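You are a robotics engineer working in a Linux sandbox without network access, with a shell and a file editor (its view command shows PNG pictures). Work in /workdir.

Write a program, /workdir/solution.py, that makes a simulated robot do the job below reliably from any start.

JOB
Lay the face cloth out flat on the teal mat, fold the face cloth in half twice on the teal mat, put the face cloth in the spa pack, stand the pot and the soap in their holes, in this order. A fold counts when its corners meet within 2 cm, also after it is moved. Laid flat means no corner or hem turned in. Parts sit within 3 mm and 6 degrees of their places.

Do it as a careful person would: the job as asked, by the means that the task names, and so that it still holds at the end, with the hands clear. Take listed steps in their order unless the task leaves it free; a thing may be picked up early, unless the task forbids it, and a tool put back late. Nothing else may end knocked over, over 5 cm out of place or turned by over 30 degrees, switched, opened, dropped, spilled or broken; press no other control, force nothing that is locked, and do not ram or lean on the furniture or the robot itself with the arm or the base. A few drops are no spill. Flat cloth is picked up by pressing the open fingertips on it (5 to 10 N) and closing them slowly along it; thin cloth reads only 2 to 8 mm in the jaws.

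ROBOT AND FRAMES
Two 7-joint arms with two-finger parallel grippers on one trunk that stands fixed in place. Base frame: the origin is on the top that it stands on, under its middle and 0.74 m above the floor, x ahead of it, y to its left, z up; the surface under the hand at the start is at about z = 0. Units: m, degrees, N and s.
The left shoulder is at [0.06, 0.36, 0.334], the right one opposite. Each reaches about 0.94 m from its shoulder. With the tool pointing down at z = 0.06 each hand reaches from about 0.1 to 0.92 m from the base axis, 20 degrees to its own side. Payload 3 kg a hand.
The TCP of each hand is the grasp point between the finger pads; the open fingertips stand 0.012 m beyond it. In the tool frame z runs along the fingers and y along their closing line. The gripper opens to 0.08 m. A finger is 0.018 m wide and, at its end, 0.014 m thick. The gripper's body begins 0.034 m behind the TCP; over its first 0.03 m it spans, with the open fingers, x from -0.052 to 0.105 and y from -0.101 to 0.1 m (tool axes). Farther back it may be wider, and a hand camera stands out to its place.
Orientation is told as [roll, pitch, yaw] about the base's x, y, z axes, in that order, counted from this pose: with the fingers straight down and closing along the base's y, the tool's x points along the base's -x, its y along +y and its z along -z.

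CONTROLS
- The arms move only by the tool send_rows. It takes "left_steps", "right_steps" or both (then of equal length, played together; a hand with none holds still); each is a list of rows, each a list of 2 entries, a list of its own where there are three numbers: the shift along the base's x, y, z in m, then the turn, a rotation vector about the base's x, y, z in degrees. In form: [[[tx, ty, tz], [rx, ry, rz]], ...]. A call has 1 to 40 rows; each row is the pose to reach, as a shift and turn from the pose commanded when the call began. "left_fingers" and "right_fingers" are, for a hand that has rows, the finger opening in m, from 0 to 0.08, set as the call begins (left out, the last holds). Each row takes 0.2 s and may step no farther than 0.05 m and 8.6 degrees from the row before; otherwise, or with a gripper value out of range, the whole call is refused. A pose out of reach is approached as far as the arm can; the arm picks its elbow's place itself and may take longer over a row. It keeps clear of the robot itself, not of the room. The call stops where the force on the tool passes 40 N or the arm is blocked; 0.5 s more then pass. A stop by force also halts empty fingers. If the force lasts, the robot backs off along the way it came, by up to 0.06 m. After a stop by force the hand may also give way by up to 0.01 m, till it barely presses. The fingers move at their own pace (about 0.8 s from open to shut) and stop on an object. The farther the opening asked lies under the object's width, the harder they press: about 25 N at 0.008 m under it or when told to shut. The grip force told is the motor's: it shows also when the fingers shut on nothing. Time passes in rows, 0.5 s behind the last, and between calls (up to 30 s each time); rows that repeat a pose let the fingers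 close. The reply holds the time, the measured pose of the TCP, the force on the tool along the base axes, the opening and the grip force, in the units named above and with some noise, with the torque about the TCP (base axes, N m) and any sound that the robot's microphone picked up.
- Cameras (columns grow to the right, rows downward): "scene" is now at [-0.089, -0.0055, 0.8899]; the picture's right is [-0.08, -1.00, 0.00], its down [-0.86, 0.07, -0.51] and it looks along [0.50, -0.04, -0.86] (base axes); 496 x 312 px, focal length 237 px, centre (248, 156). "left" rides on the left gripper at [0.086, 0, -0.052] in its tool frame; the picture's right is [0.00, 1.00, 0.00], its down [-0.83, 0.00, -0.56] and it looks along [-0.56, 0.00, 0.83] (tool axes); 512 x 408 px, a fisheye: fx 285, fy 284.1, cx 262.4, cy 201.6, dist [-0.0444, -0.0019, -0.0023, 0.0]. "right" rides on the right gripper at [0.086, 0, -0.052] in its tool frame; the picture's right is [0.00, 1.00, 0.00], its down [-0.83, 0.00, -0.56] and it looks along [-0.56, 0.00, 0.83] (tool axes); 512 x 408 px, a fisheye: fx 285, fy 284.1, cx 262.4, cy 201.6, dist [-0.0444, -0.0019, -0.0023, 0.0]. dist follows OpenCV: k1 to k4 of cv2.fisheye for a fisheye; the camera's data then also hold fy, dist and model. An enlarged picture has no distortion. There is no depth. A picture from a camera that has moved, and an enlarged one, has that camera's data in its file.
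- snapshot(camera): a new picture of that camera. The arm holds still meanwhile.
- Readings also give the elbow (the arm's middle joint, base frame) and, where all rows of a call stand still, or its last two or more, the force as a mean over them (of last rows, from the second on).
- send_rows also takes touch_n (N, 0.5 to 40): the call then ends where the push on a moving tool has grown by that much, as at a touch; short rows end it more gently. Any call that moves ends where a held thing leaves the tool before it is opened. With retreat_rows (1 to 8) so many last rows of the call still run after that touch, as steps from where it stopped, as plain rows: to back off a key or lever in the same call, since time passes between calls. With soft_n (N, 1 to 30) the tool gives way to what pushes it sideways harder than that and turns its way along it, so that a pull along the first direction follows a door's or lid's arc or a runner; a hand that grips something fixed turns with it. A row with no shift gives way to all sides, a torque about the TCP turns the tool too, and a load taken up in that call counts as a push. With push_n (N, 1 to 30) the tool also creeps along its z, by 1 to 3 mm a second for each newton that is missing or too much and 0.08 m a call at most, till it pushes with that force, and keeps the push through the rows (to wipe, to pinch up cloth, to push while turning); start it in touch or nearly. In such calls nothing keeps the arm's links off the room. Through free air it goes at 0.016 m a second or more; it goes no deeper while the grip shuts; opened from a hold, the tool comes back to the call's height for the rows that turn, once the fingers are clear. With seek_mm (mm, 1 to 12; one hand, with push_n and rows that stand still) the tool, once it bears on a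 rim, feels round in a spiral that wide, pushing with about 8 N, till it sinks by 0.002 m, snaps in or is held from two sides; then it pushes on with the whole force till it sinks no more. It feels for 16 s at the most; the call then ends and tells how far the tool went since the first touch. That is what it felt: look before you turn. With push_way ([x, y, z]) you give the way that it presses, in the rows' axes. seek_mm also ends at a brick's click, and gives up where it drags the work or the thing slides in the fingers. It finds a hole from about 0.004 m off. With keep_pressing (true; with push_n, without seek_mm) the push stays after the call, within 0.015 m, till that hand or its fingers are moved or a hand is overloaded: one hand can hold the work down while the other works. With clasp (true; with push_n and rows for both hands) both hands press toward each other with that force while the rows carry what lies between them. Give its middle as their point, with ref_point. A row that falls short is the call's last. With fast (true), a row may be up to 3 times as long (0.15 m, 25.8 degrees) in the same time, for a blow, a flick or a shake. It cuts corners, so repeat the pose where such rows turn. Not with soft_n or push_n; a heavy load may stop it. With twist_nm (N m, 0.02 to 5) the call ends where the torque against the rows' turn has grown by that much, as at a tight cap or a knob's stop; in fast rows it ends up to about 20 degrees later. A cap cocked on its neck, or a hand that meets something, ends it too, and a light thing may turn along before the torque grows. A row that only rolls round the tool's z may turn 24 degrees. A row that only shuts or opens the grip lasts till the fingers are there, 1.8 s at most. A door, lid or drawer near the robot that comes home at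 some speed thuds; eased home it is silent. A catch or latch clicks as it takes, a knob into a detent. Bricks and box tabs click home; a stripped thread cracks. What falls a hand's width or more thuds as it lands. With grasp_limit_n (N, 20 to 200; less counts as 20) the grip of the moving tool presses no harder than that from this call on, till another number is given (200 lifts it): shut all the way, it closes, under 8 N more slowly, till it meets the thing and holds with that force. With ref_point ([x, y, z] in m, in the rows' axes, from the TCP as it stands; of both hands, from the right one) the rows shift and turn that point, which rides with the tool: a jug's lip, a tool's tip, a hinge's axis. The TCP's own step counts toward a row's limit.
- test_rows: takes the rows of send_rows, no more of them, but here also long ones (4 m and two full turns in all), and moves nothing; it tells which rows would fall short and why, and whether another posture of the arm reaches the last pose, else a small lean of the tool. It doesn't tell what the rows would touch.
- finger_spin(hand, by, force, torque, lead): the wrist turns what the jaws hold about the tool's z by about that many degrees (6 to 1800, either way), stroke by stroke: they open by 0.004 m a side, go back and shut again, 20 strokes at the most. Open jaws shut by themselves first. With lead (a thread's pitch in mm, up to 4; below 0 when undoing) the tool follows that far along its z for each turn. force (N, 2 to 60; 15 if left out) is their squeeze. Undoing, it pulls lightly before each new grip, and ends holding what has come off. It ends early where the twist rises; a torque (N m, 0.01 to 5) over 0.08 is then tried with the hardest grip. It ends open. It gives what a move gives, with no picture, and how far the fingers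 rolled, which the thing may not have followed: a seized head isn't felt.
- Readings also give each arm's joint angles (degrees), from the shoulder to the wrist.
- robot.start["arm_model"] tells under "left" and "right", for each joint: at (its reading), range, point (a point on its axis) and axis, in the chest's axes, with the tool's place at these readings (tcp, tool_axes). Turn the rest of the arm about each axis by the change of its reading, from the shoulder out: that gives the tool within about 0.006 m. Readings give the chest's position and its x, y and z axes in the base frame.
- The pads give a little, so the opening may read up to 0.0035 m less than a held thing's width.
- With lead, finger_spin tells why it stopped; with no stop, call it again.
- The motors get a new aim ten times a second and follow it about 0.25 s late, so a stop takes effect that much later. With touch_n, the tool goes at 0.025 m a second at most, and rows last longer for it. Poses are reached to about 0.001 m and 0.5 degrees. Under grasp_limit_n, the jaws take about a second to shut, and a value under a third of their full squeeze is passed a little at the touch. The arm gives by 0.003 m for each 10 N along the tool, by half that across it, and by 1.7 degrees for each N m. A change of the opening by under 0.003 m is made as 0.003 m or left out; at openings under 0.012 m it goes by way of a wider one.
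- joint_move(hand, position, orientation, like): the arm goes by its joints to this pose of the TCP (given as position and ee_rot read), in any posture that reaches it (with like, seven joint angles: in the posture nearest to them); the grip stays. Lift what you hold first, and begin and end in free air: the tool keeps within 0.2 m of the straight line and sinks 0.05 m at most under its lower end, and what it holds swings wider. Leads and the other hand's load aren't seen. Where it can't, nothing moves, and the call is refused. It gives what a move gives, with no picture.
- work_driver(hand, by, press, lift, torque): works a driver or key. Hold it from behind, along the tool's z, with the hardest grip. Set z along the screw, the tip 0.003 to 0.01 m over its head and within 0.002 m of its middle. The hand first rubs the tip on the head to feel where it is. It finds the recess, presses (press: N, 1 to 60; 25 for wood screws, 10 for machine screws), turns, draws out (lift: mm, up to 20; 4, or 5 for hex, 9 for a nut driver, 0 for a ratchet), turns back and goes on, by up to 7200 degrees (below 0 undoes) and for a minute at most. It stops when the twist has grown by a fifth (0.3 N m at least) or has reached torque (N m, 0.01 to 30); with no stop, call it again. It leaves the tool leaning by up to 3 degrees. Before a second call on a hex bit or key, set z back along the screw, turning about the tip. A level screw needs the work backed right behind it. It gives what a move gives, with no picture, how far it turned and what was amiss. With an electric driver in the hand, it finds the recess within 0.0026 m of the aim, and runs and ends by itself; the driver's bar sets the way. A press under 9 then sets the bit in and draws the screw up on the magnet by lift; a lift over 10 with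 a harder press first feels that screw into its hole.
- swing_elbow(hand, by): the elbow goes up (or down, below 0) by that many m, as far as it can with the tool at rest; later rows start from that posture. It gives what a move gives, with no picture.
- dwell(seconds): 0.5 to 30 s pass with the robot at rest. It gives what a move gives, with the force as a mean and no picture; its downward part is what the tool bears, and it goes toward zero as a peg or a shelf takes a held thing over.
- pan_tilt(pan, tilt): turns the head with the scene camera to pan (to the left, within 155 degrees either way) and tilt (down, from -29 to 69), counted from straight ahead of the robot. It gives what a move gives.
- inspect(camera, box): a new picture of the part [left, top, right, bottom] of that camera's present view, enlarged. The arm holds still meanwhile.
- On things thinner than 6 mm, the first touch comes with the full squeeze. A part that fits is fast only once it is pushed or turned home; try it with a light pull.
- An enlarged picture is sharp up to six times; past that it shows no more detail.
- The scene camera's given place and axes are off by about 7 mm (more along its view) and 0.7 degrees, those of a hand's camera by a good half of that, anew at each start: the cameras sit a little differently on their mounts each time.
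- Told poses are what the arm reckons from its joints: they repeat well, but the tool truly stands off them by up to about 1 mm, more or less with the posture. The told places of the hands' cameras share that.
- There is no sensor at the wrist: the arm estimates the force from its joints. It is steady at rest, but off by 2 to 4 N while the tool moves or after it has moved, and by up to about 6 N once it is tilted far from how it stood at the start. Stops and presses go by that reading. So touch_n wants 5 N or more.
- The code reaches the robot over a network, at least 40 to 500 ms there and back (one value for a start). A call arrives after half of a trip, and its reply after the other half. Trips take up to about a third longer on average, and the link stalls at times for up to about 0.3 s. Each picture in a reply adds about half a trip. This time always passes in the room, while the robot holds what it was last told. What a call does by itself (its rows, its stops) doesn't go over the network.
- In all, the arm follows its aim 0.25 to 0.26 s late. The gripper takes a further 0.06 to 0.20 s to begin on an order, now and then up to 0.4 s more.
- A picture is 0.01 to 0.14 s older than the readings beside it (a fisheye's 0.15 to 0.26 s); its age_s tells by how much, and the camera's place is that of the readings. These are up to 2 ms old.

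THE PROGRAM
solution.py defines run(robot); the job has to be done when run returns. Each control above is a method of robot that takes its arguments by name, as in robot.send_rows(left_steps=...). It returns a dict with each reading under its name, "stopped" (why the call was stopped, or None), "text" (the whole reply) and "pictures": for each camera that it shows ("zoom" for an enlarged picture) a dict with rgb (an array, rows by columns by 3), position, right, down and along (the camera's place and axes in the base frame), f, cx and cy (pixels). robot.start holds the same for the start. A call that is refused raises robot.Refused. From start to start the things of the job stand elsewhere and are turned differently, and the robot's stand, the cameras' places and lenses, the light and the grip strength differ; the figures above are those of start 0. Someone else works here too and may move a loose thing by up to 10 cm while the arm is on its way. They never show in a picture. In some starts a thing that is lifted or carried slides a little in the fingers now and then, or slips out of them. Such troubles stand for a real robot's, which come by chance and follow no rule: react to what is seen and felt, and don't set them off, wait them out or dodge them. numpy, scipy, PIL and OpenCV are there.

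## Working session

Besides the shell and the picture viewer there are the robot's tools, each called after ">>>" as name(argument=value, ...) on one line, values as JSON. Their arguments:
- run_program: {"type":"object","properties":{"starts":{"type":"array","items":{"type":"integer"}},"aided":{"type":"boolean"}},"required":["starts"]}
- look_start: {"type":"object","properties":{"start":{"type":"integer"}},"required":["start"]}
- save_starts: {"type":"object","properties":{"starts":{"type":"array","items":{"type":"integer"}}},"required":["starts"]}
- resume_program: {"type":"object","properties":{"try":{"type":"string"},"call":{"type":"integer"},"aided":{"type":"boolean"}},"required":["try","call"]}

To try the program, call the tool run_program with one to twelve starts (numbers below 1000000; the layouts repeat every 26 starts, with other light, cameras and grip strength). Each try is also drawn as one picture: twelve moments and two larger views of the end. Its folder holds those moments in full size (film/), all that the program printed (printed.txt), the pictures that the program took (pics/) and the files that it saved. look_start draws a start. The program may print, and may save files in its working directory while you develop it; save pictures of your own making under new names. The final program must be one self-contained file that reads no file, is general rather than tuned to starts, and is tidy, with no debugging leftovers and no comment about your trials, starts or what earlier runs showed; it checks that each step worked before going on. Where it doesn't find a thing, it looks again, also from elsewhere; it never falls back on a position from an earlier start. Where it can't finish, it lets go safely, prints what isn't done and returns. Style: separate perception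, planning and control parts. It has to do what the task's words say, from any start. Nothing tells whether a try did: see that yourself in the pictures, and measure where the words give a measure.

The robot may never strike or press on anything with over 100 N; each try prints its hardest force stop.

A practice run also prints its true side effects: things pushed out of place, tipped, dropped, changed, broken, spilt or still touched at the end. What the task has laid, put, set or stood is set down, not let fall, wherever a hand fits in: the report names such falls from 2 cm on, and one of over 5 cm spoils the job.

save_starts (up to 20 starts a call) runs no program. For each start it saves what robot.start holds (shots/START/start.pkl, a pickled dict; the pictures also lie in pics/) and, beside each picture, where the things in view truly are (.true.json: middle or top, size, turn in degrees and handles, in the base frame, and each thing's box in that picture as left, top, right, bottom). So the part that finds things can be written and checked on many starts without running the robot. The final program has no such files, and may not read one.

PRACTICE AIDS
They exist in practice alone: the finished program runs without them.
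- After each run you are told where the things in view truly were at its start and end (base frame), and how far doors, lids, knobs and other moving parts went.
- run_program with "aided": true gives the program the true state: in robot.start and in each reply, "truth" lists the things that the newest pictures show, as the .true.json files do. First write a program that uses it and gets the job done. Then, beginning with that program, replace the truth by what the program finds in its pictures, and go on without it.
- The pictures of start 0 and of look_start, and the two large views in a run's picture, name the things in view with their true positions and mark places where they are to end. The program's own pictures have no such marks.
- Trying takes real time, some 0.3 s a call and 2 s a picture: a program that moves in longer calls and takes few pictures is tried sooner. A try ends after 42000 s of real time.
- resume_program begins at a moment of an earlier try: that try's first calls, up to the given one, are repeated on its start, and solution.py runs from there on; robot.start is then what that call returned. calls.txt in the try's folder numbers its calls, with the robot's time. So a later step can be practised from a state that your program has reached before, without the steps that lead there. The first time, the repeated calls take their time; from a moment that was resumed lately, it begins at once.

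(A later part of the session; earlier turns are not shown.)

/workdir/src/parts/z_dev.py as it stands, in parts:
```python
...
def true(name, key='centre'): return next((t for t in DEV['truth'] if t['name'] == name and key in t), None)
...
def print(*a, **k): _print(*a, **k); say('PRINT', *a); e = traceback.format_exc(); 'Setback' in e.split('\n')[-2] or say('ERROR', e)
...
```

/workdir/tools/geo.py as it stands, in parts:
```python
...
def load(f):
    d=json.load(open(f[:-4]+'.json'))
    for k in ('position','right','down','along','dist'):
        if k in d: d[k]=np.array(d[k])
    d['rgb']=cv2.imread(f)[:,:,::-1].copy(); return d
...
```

```bash
cd /workdir; cat src/parts/b_see.py
```

```text
# ======================================================================================
# Perception
# ======================================================================================

@dataclass
class Camera:
    """What has been learnt about a camera: its colour cast and its shift and turn on its mount."""
    cast: np.ndarray = None
    mount: np.ndarray = field(default_factory=lambda: np.zeros(6))


class Grid:
    """A level raster over the table; columns run along x and rows along y."""

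    def __init__(self, xs, ys, cell):
        self.cell = cell
        self.xy = np.stack(np.meshgrid(np.arange(*xs, cell), np.arange(*ys, cell)), -1)

    @classmethod
    def around(cls, centre, half, cell):
        return cls(centre[0] + np.array([-half, half]), centre[1] + np.array([-half, half]), cell)

    def world(self, pixels):
        return self.xy[0, 0] + np.asarray(pixels, float) * self.cell

    def blobs(self, mask, least_area):
        """The outlines (counter-clockwise) and areas of the mask's patches, the largest first."""
        contours = cv2.findContours(mask.astype(np.uint8), cv2.RETR_EXTERNAL, cv2.CHAIN_APPROX_NONE)[0]
        found = [(self.world(c[::-1, 0]), cv2.contourArea(c) * self.cell ** 2) for c in contours]
        return sorted((blob for blob in found if blob[1] >= least_area), key=lambda blob: -blob[1])


TABLE = Grid(*WORKSPACE, 0.002)


class View:
    """One picture, with the means to look up what it shows at points of the base frame."""

    def __init__(self, picture, camera, wrist=None):
        self.picture, self.camera, self.wrist = picture, camera, wrist
        self.rgb = np.asarray(picture['rgb'], np.float32)
        if camera.cast is None:
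            camera.cast = self.colour_cast()

    def pose(self, mount=None):
        """The camera's place and its axes (as rows), put right for how it sits on its mount."""
        mount = self.camera.mount if mount is None else mount
        place = np.array(self.picture['position'], float)
        axes = np.array([self.picture[name] for name in ('right', 'down', 'along')], float)
        if self.wrist is None:
            return place, axes
        return place + self.wrist.apply(mount[:3]), Rotation.from_rotvec(self.wrist.apply(mount[3:])).apply(axes)

    @property
    def place(self):
        return self.pose()[0]

    def project(self, points):
        place, axes = self.pose()
        x, y, z = np.moveaxis((points - place) @ axes.T, -1, 0)
        lens = self.picture
        if lens.get('model') == 'fisheye':
            radius = np.hypot(x, y) + 1e-12
            angle = np.arctan2(radius, z)
            scale = angle * (1 + sum(k * angle ** (2 * i + 2) for i, k in enumerate(lens['dist']))) / radius
        else:
            scale = 1 / np.maximum(z, 1e-6)
        return np.stack([lens['cx'] + lens['f'] * x * scale, lens['cy'] + lens.get('fy', lens['f']) * y * scale], -1)

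    def sees(self, points):
        """Which points lie in the picture and clear of the hand's own fingers."""
        pixels = self.project(points)
        seen = ((pixels > 2) & (pixels < np.array(self.rgb.shape[1::-1]) - 2)).all(-1)
        if self.wrist is not None:
            rays = (points - self.place) @ self.wrist.as_matrix()
            seen &= rays[..., 0] < -1.15 * rays[..., 2]
            if self.picture.get('model') == 'fisheye':
                seen &= np.linalg.norm(pixels - (self.picture['cx'], self.picture['cy']), axis=-1) < 270
        return seen

    def sample(self, image, points):
        pixels = self.project(points) - 0.5
        return map_coordinates(image, [pixels[..., 1], pixels[..., 0]], order=1, mode='nearest')

    @cached_property
    def logs(self):
        return np.log(cv2.GaussianBlur(self.rgb, (0, 0), 0.7) + 8)

    def colour_cast(self):
        """The tint of the grey table top."""
        points = raised(TABLE.xy[::4, ::4].reshape(-1, 2), 0)
        points = points[self.sees(points)]
        logs = np.stack([self.sample(self.logs[..., i], points) for i in range(3)], -1)
        tints = (logs[:, [0, 2]] - logs[:, [1]])[(logs[:, 1] > np.log(70)) & (logs.max(1) < np.log(255))]
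        cast = np.zeros(2)
        for radius in (0.2, 0.12, 0.06):
            near = tints[np.linalg.norm(tints - cast, axis=1) < radius]
            cast = np.median(near, 0) if len(near) else cast
        return cast

    @cached_property
    def light(self):
        return self.logs.mean(-1)

    @cached_property
    def red(self):
        return self.logs[..., 0] - self.logs[..., 1] - self.camera.cast[0]

    @cached_property
    def blue(self):
        return self.logs[..., 2] - self.logs[..., 1] - self.camera.cast[1]

    def is_clipped(self, channel, points, level=246):
        """Where too much light has cut that channel off, which makes things look pale."""
        return self.sample(self.logs[..., channel], points) > np.log(level + 8)

    def shows(self, colour, points):
        """Which points show the given colour."""
        red, blue = self.sample(self.red, points), self.sample(self.blue, points)
        tests = {
            'pink': lambda: ((red > 0.14) & (blue > -0.12)
                             | (red > 0) & (blue > 0.04) & self.is_clipped(0, points) & ~self.is_clipped(1, points, 251)),
            'teal': lambda: (red < -0.16) & (blue > -0.08),
            'green': lambda: (red < -0.04) & (blue < -0.13),
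            'yellow': lambda: (red > 0.05) & (blue < -0.4),
            'blue': lambda: (blue > 0.15) & (blue + red > 0.05),
            'grey': lambda: np.hypot(red, blue) < 0.1,
        }
        return tests[colour]()

    def mask(self, colour, grid, z):
        points = raised(grid.xy, z)
        return self.shows(colour, points) & self.sees(points)

    def edges(self, raster, blur):
        """How steeply the brightness changes over a raster of points."""
        return gaussian_gradient_magnitude(self.sample(self.logs[..., 1], raster), blur) * self.sees(raster)

    def steps(self, image, points, normals, reach):
        """How far along each level normal the image falls off most steeply, and by how much."""
        offsets = np.linspace(-reach, reach, 41)
        profiles = self.sample(image, points[:, None] + offsets[None, :, None] * raised(normals, 0)[:, None])
        pixel = np.median(np.linalg.norm(points - self.place, axis=1)) / self.picture['f']
        spread = max(0.8 * pixel / (offsets[1] - offsets[0]), 1.0)
        fall = -gaussian_filter1d(profiles, spread, axis=1, order=1, mode='nearest')
        rows, best = np.arange(len(points)), fall[:, 1:-1].argmax(1) + 1
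        before, peak, after = fall[rows, best - 1], fall[rows, best], fall[rows, best + 1]
        fraction = np.clip(0.5 * (before - after) / np.minimum(before - 2 * peak + after, -1e-9), -1, 1)
        strength = np.where((peak >= before) & (peak >= after), peak * spread * 2.5, 0)
        return offsets[best] + fraction * (offsets[1] - offsets[0]), strength


def tidy(mask, opening=3, closing=3):
    mask = cv2.morphologyEx(mask.astype(np.uint8), cv2.MORPH_OPEN, np.ones((opening, opening), np.uint8))
    return cv2.morphologyEx(mask, cv2.MORPH_CLOSE, np.ones((closing, closing), np.uint8))


# ---- the mat, and the hand cameras by it ----

def find_mat(view):
    for outline, area in TABLE.blobs(tidy(view.mask('teal', TABLE, 0), 5), 0.5 * MAT ** 2):
        frame, size = enclosing_box(outline)
        if np.abs(size - MAT).max() < 0.04:
            return Frame(frame.centre, nearest_turn(frame.yaw, 0, 90))
    return None


def mat_edge_rays(view, mat, reach):
    """Rays to the mat's edge in the camera's axes, and the edge's normals in the mat's axes."""
    local, normals = box_outline((MAT, MAT), margin=0.012, step=0.006)
    points, outward = raised(mat.world(local), 0), normals @ mat.axes
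    offsets, strength = view.steps(-view.logs[..., 0], points, outward, reach)
    points = points + raised(outward * offsets[:, None], 0)
    aside = raised(outward * 0.005, 0)
    good = (strength > 0.15) & view.sees(points + aside) & view.shows('teal', points - aside)
    good &= view.shows('grey', points + aside)
    place, axes = view.pose()
    return (points[good] - place) @ axes.T, normals[good]


def calibrate(views, mat):
    """Fit the mat's place and the cameras' seats to the mat's edges; the cameras are updated."""
    cameras = list({id(view.camera): view.camera for view in views}.values())
    slots = [3 + 6 * [id(camera) for camera in cameras].index(id(view.camera)) for view in views]
    doubt = np.tile([0.004] * 3 + [0.007] * 3, len(cameras))
    state = np.concatenate([mat.centre, [np.radians(mat.yaw)], *[camera.mount for camera in cameras]])
    for reach in (0.02, 0.006, 0.003):
        edges = [mat_edge_rays(view, mat, reach) for view in views]

        def misfit(state):
            frame, misses = Frame(state[:2], np.degrees(state[2])), []
            for view, slot, (rays, normals) in zip(views, slots, edges):
                place, axes = view.pose(state[slot:slot + 6])
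                rays = rays @ axes
                hits = place[:2] - rays[:, :2] * place[2] / rays[:, 2:]
                misses.append(((frame.local(hits) * normals).sum(1) - MAT / 2) / 0.0006)
            return np.concatenate(misses + [state[3:] / doubt])

        state = least_squares(misfit, state, loss='soft_l1' if reach > 0.01 else 'cauchy', x_scale=0.005).x
        mat = Frame(state[:2], np.degrees(state[2]))
        for view, slot in zip(views, slots):
            view.camera.mount = state[slot:slot + 6]
    misses = misfit(state)[:-len(doubt)]
    return mat if np.sum(np.abs(misses) < 2) > 40 * len(views) else None


# ---- rigid things ----

@dataclass
class Edge:
    """The outline of a block or a hole between two heights; its image is high inside and low outside."""
    outline: tuple
    low: float
    high: float
    image: callable
    hollow: bool = False

    def trace(self, view, frame, reach):
        """The outline's points that the view shows: where they belong, their normals, and the rays' ends."""
        local, normals = self.outline
        points, outward = frame.world(local), normals @ frame.axes
        wall_shows = (((view.place[:2] - points) * outward).sum(1) > 0) != self.hollow
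        points = raised(points, frame.z + np.where(wall_shows, self.low, self.high))
        offsets, strength = view.steps(self.image(view), points, outward, reach)
        found = strength > max(0.08, 0.3 * np.percentile(strength, 75))
        ends = points[found] + raised(outward * offsets[:, None], 0)[found]
        towards = view.place - ends
        return local[found], normals[found], ends[:, :2], towards[:, :2] / towards[:, 2:]


def fit_frame(views, frame, edge, reaches, turn=True, lift=False):
    """Move the frame till the edge matches the pictures; gives it and the share of the edge that fits."""
    for reach in reaches:
        local, normals, ends, slopes = map(np.concatenate, zip(*[edge.trace(view, frame, reach) for view in views]))
        if len(local) < 12:
            return frame, 0.0

        def moved(change):
            return Frame(frame.centre + change[:2], frame.yaw + turn * change[2] * 1000, frame.z + lift * change[3])

        def misfit(change):
            seen = moved(change).local(ends + slopes * lift * change[3])
            return np.append(((seen - local) * normals).sum(1) - change[4], change[2:] * (0.01, 0.05, 1 + 3 * lift))

        fit = least_squares(misfit, np.zeros(5), loss='cauchy', f_scale=reach / 5, x_scale=0.001)
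        frame = moved(fit.x)
    return frame, float(np.sum(np.abs(fit.fun[:-3]) < 0.0012) / (len(views) * len(edge.outline[0])))


def match_rim(grid, image, size, yaws):
    """The frame in which a rectangle's outline covers the highest mean of the image, and that mean."""
    half = int(length(size) / 2 / grid.cell) + 2
    image = np.pad(image.astype(np.float32), half)
    outline = box_outline(size, margin=0.012, step=grid.cell)[0]
    best = (None, -np.inf)
    for yaw in yaws:
        stencil = np.zeros((2 * half + 1,) * 2, np.float32)
        columns, rows = np.rint(Frame(np.zeros(2), yaw).world(outline) / grid.cell + half).astype(int).T
        stencil[rows, columns] = 1
        _, score, _, spot = cv2.minMaxLoc(cv2.matchTemplate(image, stencil / stencil.sum(), cv2.TM_CCORR))
        if score > best[1]:
            best = (Frame(grid.world(spot), float(yaw)), score)
    return best


def find_tray(view, near):
    """The tray by its bright rim, headed to the left."""
    grid = Grid.around(near, 0.24, 0.002)
    points = raised(grid.xy, TRAY_RIM - 0.001)
    light = cv2.GaussianBlur(view.sample(view.light, points), (0, 0), 0.8)
    ridge = np.minimum(cv2.morphologyEx(light, cv2.MORPH_TOPHAT, np.ones((7, 7), np.uint8)), 0.2) * view.sees(points)
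    frame, score = match_rim(grid, ridge, np.array(TRAY) - 0.004, np.arange(0, 180, 1.5))
    return frame if score > 0.07 else None


def find_pack(view):
    """The pack by its green walls, headed towards its end with the holes."""
    green = view.mask('green', TABLE, PACK_RIM - 0.004).astype(np.float32)
    frame, score = match_rim(TABLE, cv2.GaussianBlur(green, (0, 0), 1.5), np.array(PACK) - 0.005, range(0, 180, 3))
    if score < 0.3:
        return None
    end = np.array([(x, y) for x in (0.075, 0.128) for y in np.linspace(-0.08, 0.08, 17)])
    teal = [view.shows('teal', raised(frame.world(end * sign), INSERT_TOP)).mean() for sign in (1, -1)]
    return Frame(frame.centre, frame.yaw + 180 * (teal[1] > teal[0])) if max(teal) > 0.25 else None


def hole_edge(part):
    return Edge(part.hole_outline(), HOLE_FLOOR, INSERT_TOP, lambda view: view.light, hollow=True)


def fit_pack(view, pack):
    """The pack's frame from a picture taken above it."""
    rim = Edge(box_outline(PACK, margin=0.01), 0, PACK_RIM, lambda view: -view.blue)
    fitted, share = fit_frame([view], pack, rim, (0.012, 0.005, 0.003))
    return fitted if share > 0.2 else pack


def fit_hole(view, pack, part):
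    """The pack's frame, put right so that the part's hole lies where a close picture shows it."""
    pack, share = fit_frame([view], pack, hole_edge(part), (0.007, 0.003, 0.002), turn=not part.is_round)
    return pack if share > 0.6 else None


def spot_part(view, part, z):
    """The part's rough frame, from the patches of its colour taken to lie at that height."""
    mask = view.mask(part.colour, TABLE, z)
    spread = cv2.dilate(mask.astype(np.uint8), np.ones((int(0.7 * max(part.size) / TABLE.cell),) * 2, np.uint8))
    count, labels = cv2.connectedComponents(spread)
    patches = sorted((TABLE.xy[mask & (labels == label)] for label in range(1, count)), key=len, reverse=True)
    for patch in patches:
        frame, size = enclosing_box(patch)
        if len(patch) * TABLE.cell ** 2 > 0.15 * np.prod(part.size) and size[0] < max(part.size) + 0.05:
            return Frame(frame.centre, frame.yaw - 90, z - part.height)
    return None


def fit_part(views, part, frame, lift=False):
    """The frame of the upright part, and the share of its outline that fits."""
    if part.is_round:
        edge = Edge(part.outline(), part.height - LID, part.height, lambda view: view.blue - 0.5 * view.light)
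    else:
        edge = Edge(part.outline(), 0, part.height, lambda view: -view.blue)
    return fit_frame(views, frame, edge, (0.009, 0.005, 0.003, 0.002), not part.is_round, lift)


@dataclass
class Lie:
    """How a part lies, upright or not: its middle and its axes (as rows)."""
    part: Part
    middle: np.ndarray
    axes: np.ndarray

    @property
    def centre(self):
        return self.middle[:2]

    @property
    def tilt(self):
        return float(np.degrees(np.arccos(self.axes[2, 2])))

    @cached_property
    def surface(self):
        return self.middle + self.part.surface()[0] @ self.axes

    @property
    def top(self):
        heights = self.surface[:, 2]
        return self.surface[heights > heights.max() - 0.003].mean(0)


def colour_shares(part, points):
    """How much of the part's own colour is expected at points of its surface; the rest is white."""
    x, y, z = points.T
    on_top = z > part.height / 2 - 0.001
    if part.is_round:
        return np.select([on_top & (np.hypot(x, y) < 0.007), z > part.height / 2 - LID, z > 0.001 - part.height / 2],
                         [0.4, 0.9, 0.2], 0.02)
    return np.select([on_top & (np.abs(y) < 0.018), on_top & (np.abs(y) < 0.033)], [0.1, 0.5], 0.9)


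def fit_lie(views, part, near):
    """The lie that best accounts for where the part's colour, white and other colours are seen."""
    points, normals = part.surface()
    shares, grid = colour_shares(part, points), Grid.around(near, 0.16, 0.001)
    odds = np.log([shares / 0.02, (0.94 - shares) / 0.55, np.full(len(points), 0.15)])
    ground = raised(grid.xy, 0)
    kinds = [np.select([view.shows(part.colour, ground), *(view.shows(other, ground) for other in ('teal', 'green', 'pink'))],
                       [0, 2, 2, 2], 1) for view in views]

    def axes_of(angles):
        return Rotation.from_euler('ZXY', angles, degrees=True).inv().as_matrix()

    def misfit(states):
        axes, total = axes_of(states[3:].T), 0
        for view, kind in zip(views, kinds):
            rays = points @ axes + states[:3].T[:, None] - view.place
            areas = np.maximum(-(rays * (normals @ axes)).sum(-1), 0) / np.linalg.norm(rays, axis=-1) ** 3
            cells = (view.place[:2] - rays[..., :2] * view.place[2] / rays[..., 2:] - grid.xy[0, 0]) / grid.cell
            columns, rows = np.moveaxis(np.clip(np.rint(cells).astype(int), 0, len(kind) - 2), -1, 0)
            total -= (areas * odds[kind[rows, columns], np.arange(len(points))]).sum(-1)
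        return total

    bounds = [(near[0] - 0.035, near[0] + 0.035), (near[1] - 0.035, near[1] + 0.035), (0.012, 0.06), (-90, 90), (-90, 90), (-180, 180)]
    fits = [differential_evolution(misfit, bounds, popsize=12, maxiter=80, tol=0.002, seed=seed, polish=False,
                                   vectorized=True, updating='deferred') for seed in range(4)]
    state = min(fits, key=lambda fit: fit.fun).x
    return Lie(part, state[:3], axes_of(state[3:]))
```

```bash
cd /workdir; cat src/parts/d_plan.py
```

```text
# ======================================================================================
# Planning. A pose is (x, y, z, yaw, pitch, roll); a waypoint maps hands to poses; a path lists waypoints.
# ======================================================================================

SAFE_HEIGHT = 0.10
FINGERTIP = 0.012
GRIP_HEIGHT = 0.0275
CARRY_HEIGHT = 0.046
BODY_EDGE = (0.034, -0.052)
X, Y = np.eye(2)


def pose(xy, z, yaw, pitch=0.0, roll=0.0):
    return np.array([*xy, z, yaw, pitch, roll])


PARKED = {'left': pose((0.44, 0.62), 0.29, 0), 'right': pose((0.56, -0.48), 0.29, 20)}


def solo(hand, *poses):
    return [{hand: each} for each in poses]


def at_height(waypoint, z):
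    return {hand: np.array([*each[:2], z, *each[3:]]) for hand, each in waypoint.items()}


def at_least(waypoint, z):
    return {hand: np.array([*each[:2], max(each[2], z), *each[3:]]) for hand, each in waypoint.items()}


def natural_yaw(hand, xy, yaw, period=360):
    """The yaw, changed by whole periods to lie nearest to the middle of the wrist's range at that place."""
    return nearest_turn(yaw, heading(xy - SHOULDER[hand]) + (-45 if hand == 'left' else 45), period)


def abreast(middle, gap, z, line=90.0, lean=0.0):
    """Both hands side by side on a line, closing across it, with their cameras outward."""
    half = unit(line) * gap / 2
    return {'left': pose(middle + half, z, line - 180, roll=lean), 'right': pose(middle - half, z, line, roll=-lean)}


def overhead(point, z, yaw, pitch=25):
    """The pose that puts the hand's camera above the point."""
    return pose(point + unit(yaw) * (unit(pitch) @ (0.086, -0.052)), z, yaw, pitch)


def within_reach(hand, xy, z):
    """The point, drawn towards the shoulder as far as a hand that points down at that height needs."""
    away = xy - SHOULDER[hand]
    return SHOULDER[hand] + direction(away) * min(length(away), 0.075 + np.sqrt(0.70 ** 2 - (z - 0.127) ** 2))


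def interpolate(path, step, turn):
    """The path's waypoints after the first, filled in so that no hand steps or turns by more than that."""
    dense = []
    for a, b in zip(path, path[1:]):
        count = max(max(length((b[h] - a[h])[:3]) / step, np.abs(b[h] - a[h])[3:].sum() / turn) for h in a)
        count = int(np.ceil(count - 0.01))
        dense += [{h: a[h] + (b[h] - a[h]) * (i + 1) / count for h in a} for i in range(count)]
    return dense or path[-1:]


def orientation(each):
    return Rotation.from_euler('xyz', each[:2:-1], degrees=True)


def as_rows(waypoints, start):
    """The waypoints as the robot takes them: shifts and turns from the start."""
    return {f'{hand}_steps': [[(way[hand] - first)[:3].tolist(),
                               (orientation(way[hand]) * orientation(first).inv()).as_rotvec(degrees=True).tolist()]
                              for way in waypoints] for hand, first in start.items()}


# ---- the tray ----

def clearing_shift(tray, site):
    """A push, nearly square to the tray's left wall, that leaves the cloth room round the site."""
    way = unit(np.clip(-73, tray.yaw - 198, tray.yaw - 162))
    rim = tray.world(box_outline(TRAY)[0]) - site + X * 0.02
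    pushes = np.arange(0, 0.2, 0.002)
    return way * next((push for push in pushes if (np.abs(rim + way * push) > (0.21, 0.192)).any(1).all()), 0.2)


def shove_path(tray, shift):
    """Open fingers, flat against the tray's left wall from outside or from inside, move it by the shift."""
    out = tray.axes[0] * -np.sign(shift @ tray.axes[0])
    touch, shift = tray.world((TRAY[0] / 2 - 0.002, 0)) + out * 0.011, shift - out * 0.004
    return solo('left', *[pose(xy, 0.028, tray.yaw - 180)
                          for xy in (touch + out * 0.018, touch, touch + shift, touch + shift + out * 0.015)])


def tray_grip(tray, outline, side):
    """The spot on the cloth's corner in the tray's left near (side 1) or left far (side -1) angle."""
    points = np.minimum(tray.local(outline.points) * (1, side), np.array(TRAY) / 2)
    corner = points[np.argmax(points.sum(1))]
    return tray.world(np.minimum(corner - (0.022, 0.018), (0.046, 0.083)) * (1, side))


def aside_of(grip, other):
    """Where the left hand takes its corner, to make room for the right hand at the other one."""
    way = left_of(direction(other - SHOULDER['right']))
    return grip + way * max(0.06, 0.19 - (grip - SHOULDER['right']) @ way)


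# ---- laying the cloth out ----

@dataclass
class Hold:
    """Two spots at which to take the cloth, near the ends of what is taken for a hem."""
    left: np.ndarray
    right: np.ndarray
    inward: np.ndarray
    is_hem: bool

    @property
    def waypoint(self):
        span = self.left - self.right
        return abreast((self.left + self.right) / 2, length(span), 0, nearest_turn(heading(span), 90))

    @property
    def laying_way(self):
        """1 if the held hem is to end at the mat's far side, -1 at its near side."""
        return np.sign(self.inward @ left_of(self.left - self.right))


def spot_on_cloth(outline, ideal, jaw_line, opening, walls):
    """The spot nearest to the ideal one at which both fingertips stand on the cloth, clear of the walls."""
    jaws = Frame(np.zeros(2), heading(jaw_line))
    tips, fingers = jaws.world(box_corners((opening, 0.018))), np.outer((1, 0, -1), jaws.axes[0]) * (opening / 2 + 0.007)

    def has_room(spot):
        return all(clearance(spot + finger, walls) > 0.022 for finger in fingers)

    for spot in sorted(Grid.around(ideal, 0.05, 0.002).xy.reshape(-1, 2), key=lambda spot: length(spot - ideal)):
        if all(outline.depth(spot + tip) > 0.001 for tip in tips) and has_room(spot):
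            return spot
    return ideal if has_room(ideal) else None


def holds(outline, opening, walls, avoid, jitter):
    """Ways to take the cloth by two corners, those most like the ends of one hem first."""
    rated = []
    for a, b in itertools.permutations(outline.corners, 2):
        span = b.point - a.point
        inward = left_of(direction(span))
        if not 0.19 < length(span) < 0.37 or (outline.box.centre - a.point) @ inward < 0:
            continue
        flaw = (abs(a.angle - 88) + abs(b.angle - 88)) / 25 + abs(length(span) - CLOTH) / 0.02
        flaw += min(outline.bulge(a, b) / 0.015, 3)
        cost = flaw + 2 * abs(direction(span)[0]) + jitter()
        cost += 1.5 * sum(length(corner.point - spot) < 0.06 for corner in (a, b) for spot in avoid)
        rated.append((cost, flaw, a.point, b.point, inward))
    for _, flaw, a, b, inward in sorted(rated, key=lambda entry: entry[0]):
        along, inset = direction(b - a) * 0.016, inward * (0.003 + opening / 2)
        spots = [spot_on_cloth(outline, ideal, inward, opening, walls) for ideal in (a + along + inset, b - along + inset)]
        if all(spot is not None for spot in spots) and length(spots[0] - spots[1]) > 0.185:
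            yield Hold(*sorted(spots, key=heading, reverse=True), inward, flaw < 2)


def has_stalled(areas):
    """Whether the last few lays, by the share of the cloth that showed before each, have brought no gain."""
    back = 3 if areas[-1] < 0.6 else 5
    return len(areas) >= back and areas[-1] < min(areas[-back] + 0.04, 0.85)


def lifting_path(hold, site):
    """Peel the cloth up by its held hem till it hangs at the side of the mat where the laying begins."""
    span, middle = hold.left - hold.right, (hold.left + hold.right) / 2
    line = nearest_turn(heading(span), 90)
    return [abreast(middle, length(span), 0.06, line), abreast(middle + hold.inward * 0.15, length(span), 0.25, line),
            abreast(site - X * hold.laying_way * 0.2, length(span), 0.33)]


def laying_path(site, way, gap, inset, release):
    """Draw the hanging cloth over the mat, lowering it, so that it comes to lie round the site."""
    end = site + X * way * (CLOTH / 2 - inset - 0.012 - (release - 0.05) / 2)
    return [abreast(end - X * way * back, gap, z)
            for back, z in ((0.31, 0.33), (0.30, 0.29), (0.05, release + 0.013), (0, release))]


def loose_spots(outline, opening, walls, jitter):
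    """Spots at which one hand may take the cloth, far corners first, each with its jaw line."""
    middle = outline.box.centre
    tips = sorted((corner.point for corner in outline.corners), key=lambda point: -point[0] - jitter())
    ideals = [(tip + direction(middle - tip) * (0.015 + opening / 2), direction(middle - tip)) for tip in tips]
    for ideal, jaw_line in ideals + [(middle, X), (middle, Y)]:
        spot = spot_on_cloth(outline, ideal, jaw_line, opening, walls)
        if spot is not None:
            yield spot, jaw_line


def draping_path(hand, start, site):
    """Let the cloth hang from one hand and draw it out on the mat."""
    yaw = natural_yaw(hand, site, start[3], 180)
    stations = (((start[:2] + site) / 2, 0.42), (site + X * 0.15, 0.45), (site + X * 0.15, 0.34), (site - X * 0.13, 0.05))
    return solo(hand, pose(within_reach(hand, start[:2], 0.26), max(start[2], 0.26), start[3]),
                *[pose(within_reach(hand, xy, z), z, yaw) for xy, z in stations])


# ---- folding and stowing it ----

def square_frame(corners):
    sides = np.roll(corners, -1, 0) - corners
    return Frame(corners.mean(0), np.mean([nearest_turn(heading(side), 0, 90) for side in sides]))


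def folding_order(outline, corners):
    """The frame that points to where the hems are to meet, and the side at which the strip is then turned over.

    The corner between the two bulging hems reaches farthest. It is to end on top, where the hand can draw it back.
    """
    frame, bow = square_frame(corners), warp(outline, corners)
    if bow @ frame.axes[0] > 0:
        frame = replace(frame, yaw=frame.yaw + 180)
    return frame, 1 if bow @ frame.axes[1] > 0 else -1


def first_fold(outline, corners, frame, site):
    """Lift the cloth by the middles of its side hems and lay it down double, with its hems trailing.

    The lower layer goes round the outside of the bend, so the grips and the hands' lean give it a little more.
    """
    local, trail, spots = frame.local(corners), np.sign(frame.axes[0] @ X), []
    for side in (trail, -trail):
        middle = frame.world(local[local[:, 1] * side > 0].mean(0) + (0.0035, -side * 0.018))
        out = frame.axes[1] * side
        spots.append(middle - out * max(0.012 - outline.reach(middle, out), 0))
    grip, gap = Hold(*spots, X, True).waypoint, length(spots[0] - spots[1])
    stations = ((0.23, 0.173, 38), (0.192, 0.148, 38), (0.07, 0.078, 38), (0.03, 0.041, 0), (0, 0.026, 0))
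    hung, *lay = [abreast(site + X * (trail * (behind - 0.085) - 0.025), gap, z, lean=trail * lean)
                  for behind, z, lean in stations]
    return grip, [at_height(grip, 0.10), at_height(grip, 0.17), hung], lay


def second_fold(strip, side, opening):
    """Take both layers at that end of the strip and turn them over onto its other end."""
    inset = 0.0045 + opening / 2
    start = strip.frame.world(strip.tip(side) - (0.06, side * inset))
    end = strip.frame.world(strip.tip(-side) + (-0.0535, side * (inset + opening / 2 + 0.021)))
    arc = ((0, 0), (0.03, 0.04), (0.25, 0.09), (0.5, 0.11), (0.75, 0.095), (0.95, 0.06), (1, 0.045))
    yaw = nearest_turn(strip.frame.yaw, 0, 180)
    grip, *path = solo('left', *[pose(start + (end - start) * share, z, yaw) for share, z in arc])
    return grip, path


def smoothing_path(square, side):
    """Open fingers stroke the turned half towards its end, which may have curled back."""
    yaw = nearest_turn(square.frame.yaw + 90, -90, 180)
    start, end = (square.frame.world(square.tip(-side) + (-0.04, side * back)) for back in (0.10, 0.01))
    return solo('left', pose(start, 0.07, yaw), pose(start, 0.036, yaw), pose(end, 0.036, yaw), pose(end, 0.075, yaw))


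def stowing_grip(square, side):
    """Take all layers beside the second crease, which is on that side, and peel them off the mat."""
    frame = square.frame
    start, yaw = frame.world((0.02, side * (square.extent(1, side, 0) - 0.038))), frame.yaw - 90 * (1 + side)
    stations = ((0, 0), (0.01, 0.06), (0.06, 0.12), (0.06, 0.175))
    grip, *peel = solo('left', *[pose(start - frame.axes[1] * side * back, z, yaw) for back, z in stations])
    return grip, peel


def bay_frame(pack):
    return Frame(pack.world(BAY), nearest_turn(pack.yaw, 0, 90))


def stowing_path(bay, side):
    """Draw the hanging cloth in over the bay's far wall; the lean lets its top layer out."""
    stations = ((0.155, 0.175, 0), (0.155, 0.128, 0), (0.125, 0.125, 25), (0.094, 0.11, 25), (0.049, 0.085, 25),
                (0.005, 0.068, 25), (-0.02, 0.056, 25), (-0.025, 0.04, 0), (-0.027, 0.033, 0))
    return solo('left', *[pose(bay.world((x, side * 0.01)), z, bay.yaw - 90, roll=-lean) for x, z, lean in stations])


# ---- the pot and the soap ----

def seating_yaw(pack, part):
    return natural_yaw('left', pack.world(part.hole), pack.yaw + part.jaw_line - 90, 180)


def jaw_room(centre, yaw, opening, obstacles):
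    """How far the line between the middles of the open fingers stays from the obstacles."""
    reach = unit(yaw + 90) * (opening / 2 + 0.007)
    return min(clearance(centre + reach * share, obstacles) for share in np.linspace(-1, 1, 9))


def grasping_yaws(hand, part, frame, obstacles, opening, liked):
    """The two yaws at which the fingers fit best round the part, the one that points outward first."""
    def merit(yaw):
        return min(jaw_room(frame.centre, yaw, opening, obstacles), 0.024) - abs(yaw - liked) * 1e-5

    yaw = max(liked + np.arange(-90, 90, 10), key=merit) if part.is_round else frame.yaw - 90
    yaw = nearest_turn(yaw, heading(frame.centre - SHOULDER[hand]), 180)
    return yaw, yaw + 180


def grasping_path(hand, frame, yaw):
    """The close look from above, the last look on the way down, and the grasp."""
    return solo(hand, overhead(frame.centre, frame.z + SAFE_HEIGHT, yaw), pose(frame.centre, frame.z + 0.06, yaw),
                pose(frame.centre, frame.z + GRIP_HEIGHT, yaw))


def carrying_path(hand, places, first_yaw, yaw, grip_height=GRIP_HEIGHT):
    yaws = [first_yaw] + [yaw] * (len(places) - 1)
    return solo(hand, *[pose(xy, CARRY_HEIGHT + grip_height, yaw) for xy, yaw in zip(places, yaws)])


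@dataclass
class Righting:
    """A grip on a part that lies askew, and the pitch of the hand that would right it."""
    lie: Lie
    grip: np.ndarray
    opening: float
    wanted: float

    @property
    def points(self):
        """The part's surface as told from the grasp point: along the jaws, across them, and up."""
        surface = self.lie.surface
        return raised(Frame(self.grip[:2], self.grip[3]).local(surface[:, :2]), surface[:, 2] - self.grip[2])

    @property
    def bites(self):
        """Whether the fingers reach down to where the part is widest."""
        lane = self.points[np.abs(self.points[:, 0]) < 0.009]
        reached = lane[lane[:, 2] > 0.004 - FINGERTIP]
        return len(reached) > 0 and np.ptp(reached[:, 1]) > 0.75 * np.ptp(lane[:, 1])

    def grip_height(self, pitch):
        """How high the grasp point stands over the part's lowest point once the hand has pitched that far."""
        return float(np.max(self.points[:, ::2] @ unit(pitch - 90)))

    @property
    def pitch(self):
        """As much of the wanted pitch as leaves the gripper's body clear of the table. The part tips the rest."""
        pitches = np.arange(min(self.wanted, 88), 0, -2)
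        return next((pitch for pitch in pitches if self.grip_height(pitch) + unit(pitch) @ BODY_EDGE > 0.006), 0.0)

    def turning_path(self, hand, place, yaw):
        pitches = np.linspace(0, self.pitch, 4)
        return solo(hand, *[pose(place, self.grip_height(pitch) + 0.014, yaw, pitch) for pitch in pitches])


def righting_at(lie, upward, yaw, walls):
    """The grip at that yaw for turning that axis upright. Where a wall is in the way, the fingers stay above it."""
    ahead, across = Frame(lie.centre, yaw).axes
    wanted = nearest_turn(heading((upward[2], -upward[:2] @ ahead)), 20) if abs(upward[:2] @ across) < 0.65 else 0.0
    opening, spot = np.ptp(lie.surface[:, :2] @ across) + 0.01, lie.middle + (0, 0, 0.004)
    if wanted > 60 and not lie.part.is_round:
        spot += lie.axes[1] * np.sign(lie.axes[1] @ raised(-ahead, 1)) * 0.026
    for xy in spot[:2] + np.outer((0, 0.0025, -0.0025, 0.005, -0.005), across):
        if jaw_room(xy, yaw, opening, walls) > 0.0115:
            return Righting(lie, pose(xy, spot[2], yaw), opening, wanted)
    return Righting(lie, pose(spot[:2], max(spot[2], PACK_RIM + FINGERTIP + 0.002), yaw), opening, wanted)


def rightings(lie, walls):
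    """Ways to take a part that lies askew, the best first. A box on its side or back is first stood on its end."""
    across, along, up = lie.axes
    if lie.part.is_round:
        upward, yaws = up, heading(up) + np.arange(0, 360, 90 if abs(up[2]) < 0.94 else 20)
    else:
        on_side = abs(across[2]) > 0.72
        upward = along * np.sign(along[2]) if on_side or up[2] < -0.5 else up
        yaws = heading(up if on_side else across) + np.array([90, 270])
    options = [righting_at(lie, upward, yaw, walls) for yaw in yaws]
    return sorted((each for each in options if each.bites),
                  key=lambda each: 2000 * (each.opening + each.grip[2]) - np.clip(each.wanted, -90, 90))


def nudging_path(lie, pack, walls):
    """Shut fingertips on top of the part rock it into its hole, or draw it away from the pack's wall."""
    if pack.covers(lie.centre, PACK):
        start, way = lie.top[:2], direction(lie.axes[2, :2])
        shifts = 0.002 * np.array([0, 1, 2, 3, 3, 2, 1, 0, -1, -2, -3, -3])
    else:
        start, way = lie.centre, direction(lie.centre - min(walls, key=lambda point: length(point - lie.centre)))
        shifts = np.linspace(0, 0.035, 8)
    yaw = natural_yaw('left', start, heading(way), 180)
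    return [pose(start + way * shift, lie.top[2] + FINGERTIP, yaw) for shift in shifts]


def way_to_hole(pack, part, start):
    """Places on the way to the part's hole that keep it from passing over the cloth or the other hole."""
    side = np.sign(pack.local(start)[1]) * 0.165
    if pack.covers(start, PACK):
        detour = []
    elif side * part.hole[1] > 0:
        detour = [(part.hole[0], side)]
    else:
        detour = [(0.185, side), (0.185, part.hole[1])]
    return [start, *pack.world([*detour, part.hole])]
```

```bash
cd /workdir; cp -r src/parts src/parts49; cat src/x48.py; cat src/parts/z_dev.py | head -150; python3 - <<'E'
import json,glob,numpy as np
seen={}
for f in sorted(glob.glob('shots/*/pics/*scene*.true.json')):
    s=int(f.split('/')[1]); d=json.load(open(f))
    items=d if isinstance(d,list) else d.get('things',d)
    if s%26 in seen: continue
    seen[s%26]=items
    if len(seen)==1: print(str(items)[:900])
E
```

```text
# ---- experiment 47: parts let go over walls and hole edges, then recovered ----
POT_AT = [(0.131, -0.0516), (0.136, -0.0516), (0.147, -0.0516), (0.152, -0.0516), (0.156, -0.0516), (0.111, -0.0516), (0.1033, -0.0596), (0.121, -0.0516), (0.126, -0.048), (0.143, -0.03), (0.1033, -0.11), (0.1033, -0.085)]
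SOAP_AT = [(0.109, 0.036), (0.108, 0.036), (0.0985, 0.036), (0.0995, 0.036), (0.15, 0.036), (0.111, 0.036), (0.0975, 0.036), (0.109, 0.036), (0.166, 0.036), (0.146, 0.036), (0.15, 0.036), (0.124, 0.036)]
def _run(robot):
    arms = Arms(robot); lookout = Lookout(arms); lookout.survey(); k = DEV['start'] % 13
    for part, at in ((SOAP, SOAP_AT[k]),):
        work = PartWork(arms, lookout, part); work.TRIES = 8
        def drop(grasped):
            del work.insert
            pack = work.pack; here = arms.pose('left'); places = way_to_hole(pack, part, here[:2]); places[-1] = pack.world(at)
            arms.carry(carrying_path('left', places, here[3], seating_yaw(pack, part)), 0.03)
            work.let_go('left', 0.02); say('RES dropped', part.name, at); raise Setback('dropped')
        work.insert = drop
        try: work.carry_out(); say('RES done', part.name)
        except Setback as e: say('RES FAILED', part.name, e)
    arms.park()


# ---- development wrapper (not part of the program) ----
import os, pickle, time, traceback
DEV = dict(n=0, rec=[], tag='', truth={}, log=open('log.txt', 'w'), arms=None, start=int(os.getcwd().split('start')[-1]))
def say(*a):
    t = DEV['arms'].state['t'] if DEV['arms'] else 0
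    DEV['log'].write(f"{DEV['n']:4d} {t:6.1f} " + ' '.join(str(x) for x in a) + '\n'); DEV['log'].flush()
def mm(v): return np.round(np.asarray(v, float) * 1000).astype(int).tolist()
def true(name, key='centre'): return next((t for t in DEV['truth'] if t['name'] == name and key in t), None)
def cloth_truth():
    t = true('face cloth')
    if not t: return ''
    c = np.array(t['own_corners']); xy = c[:, :2]
    far = max(length(a - b) for a in xy for b in xy)
    if t['lies_open'] > 0.65: d = 'sides %s mid %s' % (mm([length(xy[i] - xy[i - 1]) for i in range(4)]), mm(xy.mean(0)))
    elif far > 0.1: d = 'c0-c3 %s c1-c2 %s' % (mm(c[0] - c[3]), mm(c[1] - c[2]))
    else: d = 'x %s y %s z %s SPREAD %d' % (mm(xy[:, 0] - xy[:, 0].mean()), mm(xy[:, 1] - xy[:, 1].mean()), mm(c[:, 2]), round(far * 1000))
    return 'TRUE open %.2f top %d %s' % (t['lies_open'], t['top_z'] * 1000, d)
_call = Arms.call
def call(self, control, **kw):
    DEV['arms'] = self; DEV['n'] += 1
    r = _call(self, control, **kw)
    if r.get('pictures'):
        DEV['truth'] = r.get('truth') or []
        cam = kw.get('camera')
        DEV['rec'].append(dict(n=DEV['n'], t=self.state['t'], control=control, camera=cam, tag=DEV['tag'], truth=DEV['truth'], width=self.width('left'),
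                               pose=self.pose(cam) if cam in HANDS else None))
    for l in r['text'].split('\n'):
        if l and not l.startswith(('t:', 'left_', 'right_', 'left j', 'right j', 'chest', 'head', 'truth', 'stops so far', 'every row')) and 'changed by as much' not in l and control not in ('snapshot', 'inspect'):
            say('   TXT', control, l[:170])
    return r
Arms.call = call
_init = Setback.__init__
_print = print
def print(*a, **k): _print(*a, **k); say('PRINT', *a); e = traceback.format_exc(); 'Setback' in e.split('\n')[-2] or say('ERROR', e)
def _sinit(self, *a): _init(self, *a); say('SETBACK', *a)
Setback.__init__ = _sinit
def dump():
    pickle.dump(dict(rec=DEV['rec'], notes=DEV.get('notes', []), cams={k: (c.cast, c.mount) for k, c in DEV['arms'].cameras.items()}), open('rec.pkl', 'wb'))
def wrap(cls, name, after=None, tag=False):
    f = getattr(cls, name)
    def g(self, *a, **k):
        if tag: DEV['tag'] = name; say('>>', name)
        r = f(self, *a, **k)
        if after:
            try: after(self, r, *a, **k)
            except Setback: raise
            except Exception: say('DEVERR', traceback.format_exc())
        return r
    setattr(cls, name, g)
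def fr(f): return '%s %.1f z%.1f' % (np.round(f.centre * 1000, 1).tolist(), f.yaw, f.z * 1000)
def tr(name):
    t = true(name); return 'TRUE %s %s tilt %s foot %s' % (mm(t['centre'][:2]), t['yaw'], t['tilt'], t['foot_top_z'][0]) if t else ''
FULL = {'pot': 'night cream pot', 'soap': 'boxed soap'}
def zoom(view, cam, point, half):
    px = view.project(raised(point + box_corners((2 * half, 2 * half)), 0.012)); lo, hi = px.min(0), px.max(0)
    box = [int(max(lo[0], 0)), int(max(lo[1], 0)), int(min(hi[0], 511)), int(min(hi[1], 407))]
    if box[2] - box[0] > 20 and box[3] - box[1] > 20: DEV['arms'].call('inspect', camera=cam, box=box)
def stack_text(s): return 'size %s area %.3f at %s' % (mm(s.outline.size), s.outline.area / 0.09, fr(s.frame))
def after_cloth(self, r, *a):
    o = r[0]
    say('cloth area %.3f' % (o.area / 0.09), 'corners', [(mm(c.point), round(c.angle)) for c in o.corners], 'flat' if flat_corners(o) is not None else '', cloth_truth()); dump()
def after_square(self, s, guess):
    say('stack', 5 if guess.z else 4, stack_text(s), 'CURLED' if s.is_curled() else '', cloth_truth())
    if true('face cloth'): log_square('pack' if guess.z else 'mat', s.frame, DEV['side'])
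    dump()
def after_strip(self, s, *a):
    say('RES fold1', stack_text(s), 'w', mm([s.extent(0, 1, l) + s.extent(0, -1, l) for l in (0.12, -0.12)]), cloth_truth())
    if true('face cloth'): log_strip('final', s.frame, DEV['side'])
def after_pinch(self, r, grip, *a, **k):
    say('pinch', *['%s %s w%.1f g%.0f' % (h[0], mm(self.pose(h)[:3]), self.width(h) * 1000, self.state[h + '_grip_force']) for h in grip])
wrap(Lookout, 'survey', lambda s, r: say('mat', fr(s.mat), true('teal mat', 'top')), True)
wrap(Lookout, 'pack', lambda s, r: say('pack', fr(r), tr('spa pack')))
wrap(Lookout, 'hole', lambda s, r, p, part: say('hole', fr(r), 'same' if r is p else '', tr('spa pack')))
wrap(Lookout, 'tray', lambda s, r: say('tray', fr(r[0]), bool(r[1]), tr('face cloth tray')))
wrap(Lookout, 'part', lambda s, r, p: say(p.name, fr(r), tr(FULL[p.name])))
wrap(Lookout, 'held', lambda s, r, h, p: say('held', None if r is None else np.round(r * 1000, 1), 'tcp', np.round(s.arms.pose(h)[:4] * [1000, 1000, 1000, 1], 1).tolist(), tr(FULL[p.name])))
def after_corners(self, r, stack, side):
    hands = {"left": side}
    DEV.setdefault('notes', []).append(dict(n=DEV['n'], kind='corners', count=4, centre=stack.frame.centre, yaw=stack.frame.yaw, top=stack.top, hands=dict(hands), tips={h: stack.frame.world(stack.tip(s)) for h, s in hands.items()}, order=DEV.get('order'), layers=DEV.get('layers'))); dump()
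wrap(Lookout, 'corners', after_corners)
wrap(Lookout, 'cloth', after_cloth); wrap(Lookout, 'square', after_square); wrap(Lookout, 'strip', after_strip); wrap(Arms, 'pinch', after_pinch)
wrap(Arms, 'feel_down', lambda s, r, hands, floor: DEV['tag'] in ('insert', 'is_seated', 'pick') and say('felt', r, round(s.pose(hands[0])[2] * 1000, 1), 'torque', s.state[hands[0] + '_torque']))
wrap(Arms, 'gather', lambda s, r, hands, p: say('gather', *['%s %s w%.1f g%.0f' % (h[0], mm(s.pose(h)[:3]), s.width(h) * 1000, s.state[h + '_grip_force']) for h in hands]))
wrap(Arms, 'carry', lambda s, r, path, *a: say('carried', *['%s w%.1f g%.0f' % (h[0], s.width(h) * 1000, s.state[h + '_grip_force']) for h in path[0]]))
for _n in ('lay_from_tray', 'lay_again', 'draw_out', 'drape', 'restore_tray'): wrap(ClothWork, _n, None, True)
wrap(ClothWork, 'stretch', lambda s, r, w: say('stretched', mm(r)))
wrap(ClothWork, 'flatten', lambda s, r, *a: say('RES flat', cloth_truth()))
_order = folding_order
def folding_order(outline, corners):
    frame, side = _order(outline, corners); DEV['side'] = side; way = int(np.sign(frame.axes[0][0]))
    if true('face cloth'):
        name, best = note_class(way); DEV['layers'] = DEV['order'][::side]; say('CLASS', name, 'side', side, 'way', way, 'layers', DEV['layers'], 'warp', mm(warp(outline, corners)))
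    return frame, side
for _n in ('fold_once', 'fold_twice', 'smooth', 'stow'): wrap(ClothWork, _n, None, True)
wrap(ClothWork, 'check_stowed', lambda s, r, *a: say('RES ACCEPTED', tr('spa pack')))
for _n in ('gap_on_mat', 'gap_in_pack'): wrap(Corners, _n, lambda s, r: say('GAP %.1f' % (r * 1000), 'heights', sorted(round(float(k[2]) * 1000, 1) for k in s.standing_out)))
wrap(PartWork, 'set_on_mat', None, True); wrap(PartWork, 'rub_in', lambda s, r: say('rubbed')); wrap(Arms, 'unwind', None, True); wrap(PartWork, 'pick', None, True); wrap(PartWork, 'insert', None, True)
def after_seated(s, r):
    t, p = true(FULL[s.part.name]), true('spa pack')
    say('RES seated', s.part.name, r, tr(FULL[s.part.name]), t and p and np.round((Frame(np.array(p['centre'][:2]), p['yaw']).local(t['centre'][:2]) - s.part.hole) * 1000, 1)); dump()
wrap(PartWork, 'is_seated', after_seated, True)


# ---- experiment helpers ----
def own():
    t = true('face cloth')
    if not t: raise Setback('no truth')
    return np.array(t['own_corners'])
def offsets(frame, side):
    q = own()[DEV['layers']]; d = (q[:, :2] - q[1, :2]) @ frame.axes.T * (1, -side)
    return q, d, max(length(a - b) for a in d for b in d)
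def log_square(tag, frame, side):
    q, d, S = offsets(frame, side)
    say('LAY %-7s top %2d at %s x %s u %s z %s S %d' % (tag, true('face cloth')['top_z'] * 1000, mm(frame.local(q[1, :2]) * (1, -side)), mm(d[:, 0]), mm(d[:, 1]), mm(q[:, 2]), round(S * 1000)))
    return S
def log_strip(tag, frame, side):
    br, tr, tl, bl = own()[DEV['order']][:, :2]; M = frame.axes; e = {1: M @ (bl - tl), -1: M @ (br - tr)}
    say('STR %-22s %s top %2d side %d bottom %s moving %s still %s' % (tag, ''.join(map(str, DEV['order'])), true('face cloth')['top_z'] * 1000, side, mm(frame.local((bl + br) / 2) * (1, side)), mm(e[side] * (1, side)), mm(e[-side] * (1, side))))
    return e[side] * (1, side), e[-side] * (1, side)
def note_class(way):
    c = own(); d = (c[:, :2] - c[:, :2].mean(0)) * way; f = lambda a, b: int(np.argmax(d @ (a, b)))
    order = DEV['order'] = [f(-1, -1), f(1, -1), f(1, 1), f(-1, 1)]; name = ''.join(map(str, order))
    return name, (1 if name in ('1230', '3012', '3210', '1032') else -1)
_run = run
def run(robot):
    t0 = time.time()
    try: _run(robot)
    except Exception: say('ERROR', traceback.format_exc()); raise
    finally:
        say('END real %d s' % (time.time() - t0))
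        if DEV['arms']: dump()
def after_lie(s, L, part):
    t = true(FULL[part.name]); say('RES lie', part.name, mm(L.middle), 'tilt %.0f lean %.0f' % (L.tilt, heading(L.axes[2])), 'TRUE', t and (mm(t['centre']), t['tilt'], t['foot_top_z'])); dump()
wrap(Lookout, 'lie', after_lie)
wrap(PartWork, 'choose_righting', lambda s, r, lie: say('righting', None) if r is None else say('righting', r[0], mm(r[1].grip[:3]), 'yaw %.0f open %.1f wanted %.0f pitch %.0f' % (r[1].grip[3], r[1].opening * 1000, r[1].wanted, r[1].pitch)))
wrap(PartWork, 'grasp', lambda s, r, h, *a: say('grasped', mm(s.arms.pose(h)[:3]), 'w%.1f' % (s.arms.width(h) * 1000)))
wrap(PartWork, 'stand_up', lambda s, r, h, g: r or say('RES no bite', mm(s.arms.pose(h)[:3])), True); wrap(PartWork, 'nudge', lambda s, r, L: say('RES nudged'), True)
wrap(PartWork, 'note_at', lambda s, r, h: say('left at', mm(s.arms.pose(h)[:3]), np.round(s.arms.pose(h)[3:]), 'w%.1f' % (s.arms.width(h) * 1000)))
[{'name': 'face cloth', 'centre': [0.298, -0.378, 0.018], 'corners': [[0.349, -0.494, 0.007], [0.415, -0.358, 0.007], [0.242, -0.256, 0.011], [0.174, -0.421, 0.016]], 'top_z': 0.048, 'own_corners': [[0.174, -0.421, 0.016], [0.349, -0.494, 0.007], [0.415, -0.358, 0.007], [0.242, -0.256, 0.011]], 'lies_open': 0.4, 'box': [305, 150, 354, 195]}, {'name': 'teal mat', 'top': [0.5, -0.11, 0.0], 'size': [0.39, 0.39], 'yaw': 90.0}, {'name': 'spa pack', 'top': [0.576, 0.206, 0.004], 'size': [0.204, 0.206], 'yaw': 85.0}, {'name': 'spa pack', 'centre': [0.579, 0.244, 0.018], 'size': [0.29, 0.216, 0.035], 'yaw': 85.0, 'tilt': 0, 'foot_top_z': [0.0, 0.035], 'box': [142, 107, 214, 149]}, {'name': 'night cream pot', 'centre': [0.403, 0.186, 0.016], 'size': [0.035, 0.035, 0.032], 'yaw': 102.0, 'tilt': 0, 'foot_top_z': [0.0, 0.032], 'box': [187,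 155, 197, 165]}, {'name': 'boxed soap', 'centre': [0.375, 0.
```

```bash
cd /workdir; python3 - <<'E'
import json,glob,numpy as np
seen={}
for f in sorted(glob.glob('shots/*/pics/*scene*.true.json')):
    s=int(f.split('/')[1]); d=json.load(open(f))
    items=d if isinstance(d,list) else d.get('things',d)
    if s%26 in seen: continue
    seen[s%26]=items
for k,items in sorted(seen.items()):
    out=[]
    for t in items:
        if t['name'] in('night cream pot','boxed soap') and 'centre' in t:
            v=np.array(t['centre'][:2])-(0.06,0.36); out.append('%s r%.3f b%.0f yaw%.0f'%(t['name'][-4:],np.hypot(*v),np.degrees(np.arctan2(v[1],v[0])),t['yaw']))
    print(k,out)
E
grep -h -E "soap|pot" runs/04[4-8]_start*/log.txt | grep -E "^ *[0-9]+ +[0-9.]+ (soap|pot) " | python3 -c "
import sys,re,numpy as np
rs=[]
for l in sys.stdin:
    m=re.search(r'\[([-\d.]+), ([-\d.]+)\]',l); rs.append(np.hypot(float(m[1])-60,float(m[2])-360))
print(len(rs),np.round(sorted(rs)[:25]))"
```

```text
0 [' pot r0.385 b-27 yaw102', 'soap r0.320 b-10 yaw14']
1 [' pot r0.323 b-13 yaw88', 'soap r0.327 b0 yaw117']
2 [' pot r0.377 b-18 yaw101', 'soap r0.290 b-8 yaw-52']
3 [' pot r0.350 b-13 yaw80', 'soap r0.310 b-2 yaw114']
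4 [' pot r0.364 b-16 yaw104', 'soap r0.319 b3 yaw-87']
5 [' pot r0.337 b-14 yaw86', 'soap r0.278 b-0 yaw-166']
6 [' pot r0.331 b-20 yaw94', 'soap r0.270 b-1 yaw54']
7 [' pot r0.364 b-14 yaw92', 'soap r0.301 b-1 yaw111']
8 [' pot r0.361 b-15 yaw96', 'soap r0.326 b1 yaw-144']
9 [' pot r0.359 b-16 yaw93', 'soap r0.273 b7 yaw-48']
10 [' pot r0.350 b-17 yaw79', 'soap r0.295 b-0 yaw-21']
11 [' pot r0.358 b-12 yaw100', 'soap r0.324 b2 yaw131']
12 [' pot r0.329 b-12 yaw117', 'soap r0.270 b1 yaw68']
201 [194. 194. 195. 195. 195. 195. 195. 196. 269. 269. 269. 269. 269. 269.
 270. 270. 270. 272. 272. 272. 272. 272. 277. 277. 277.]
```

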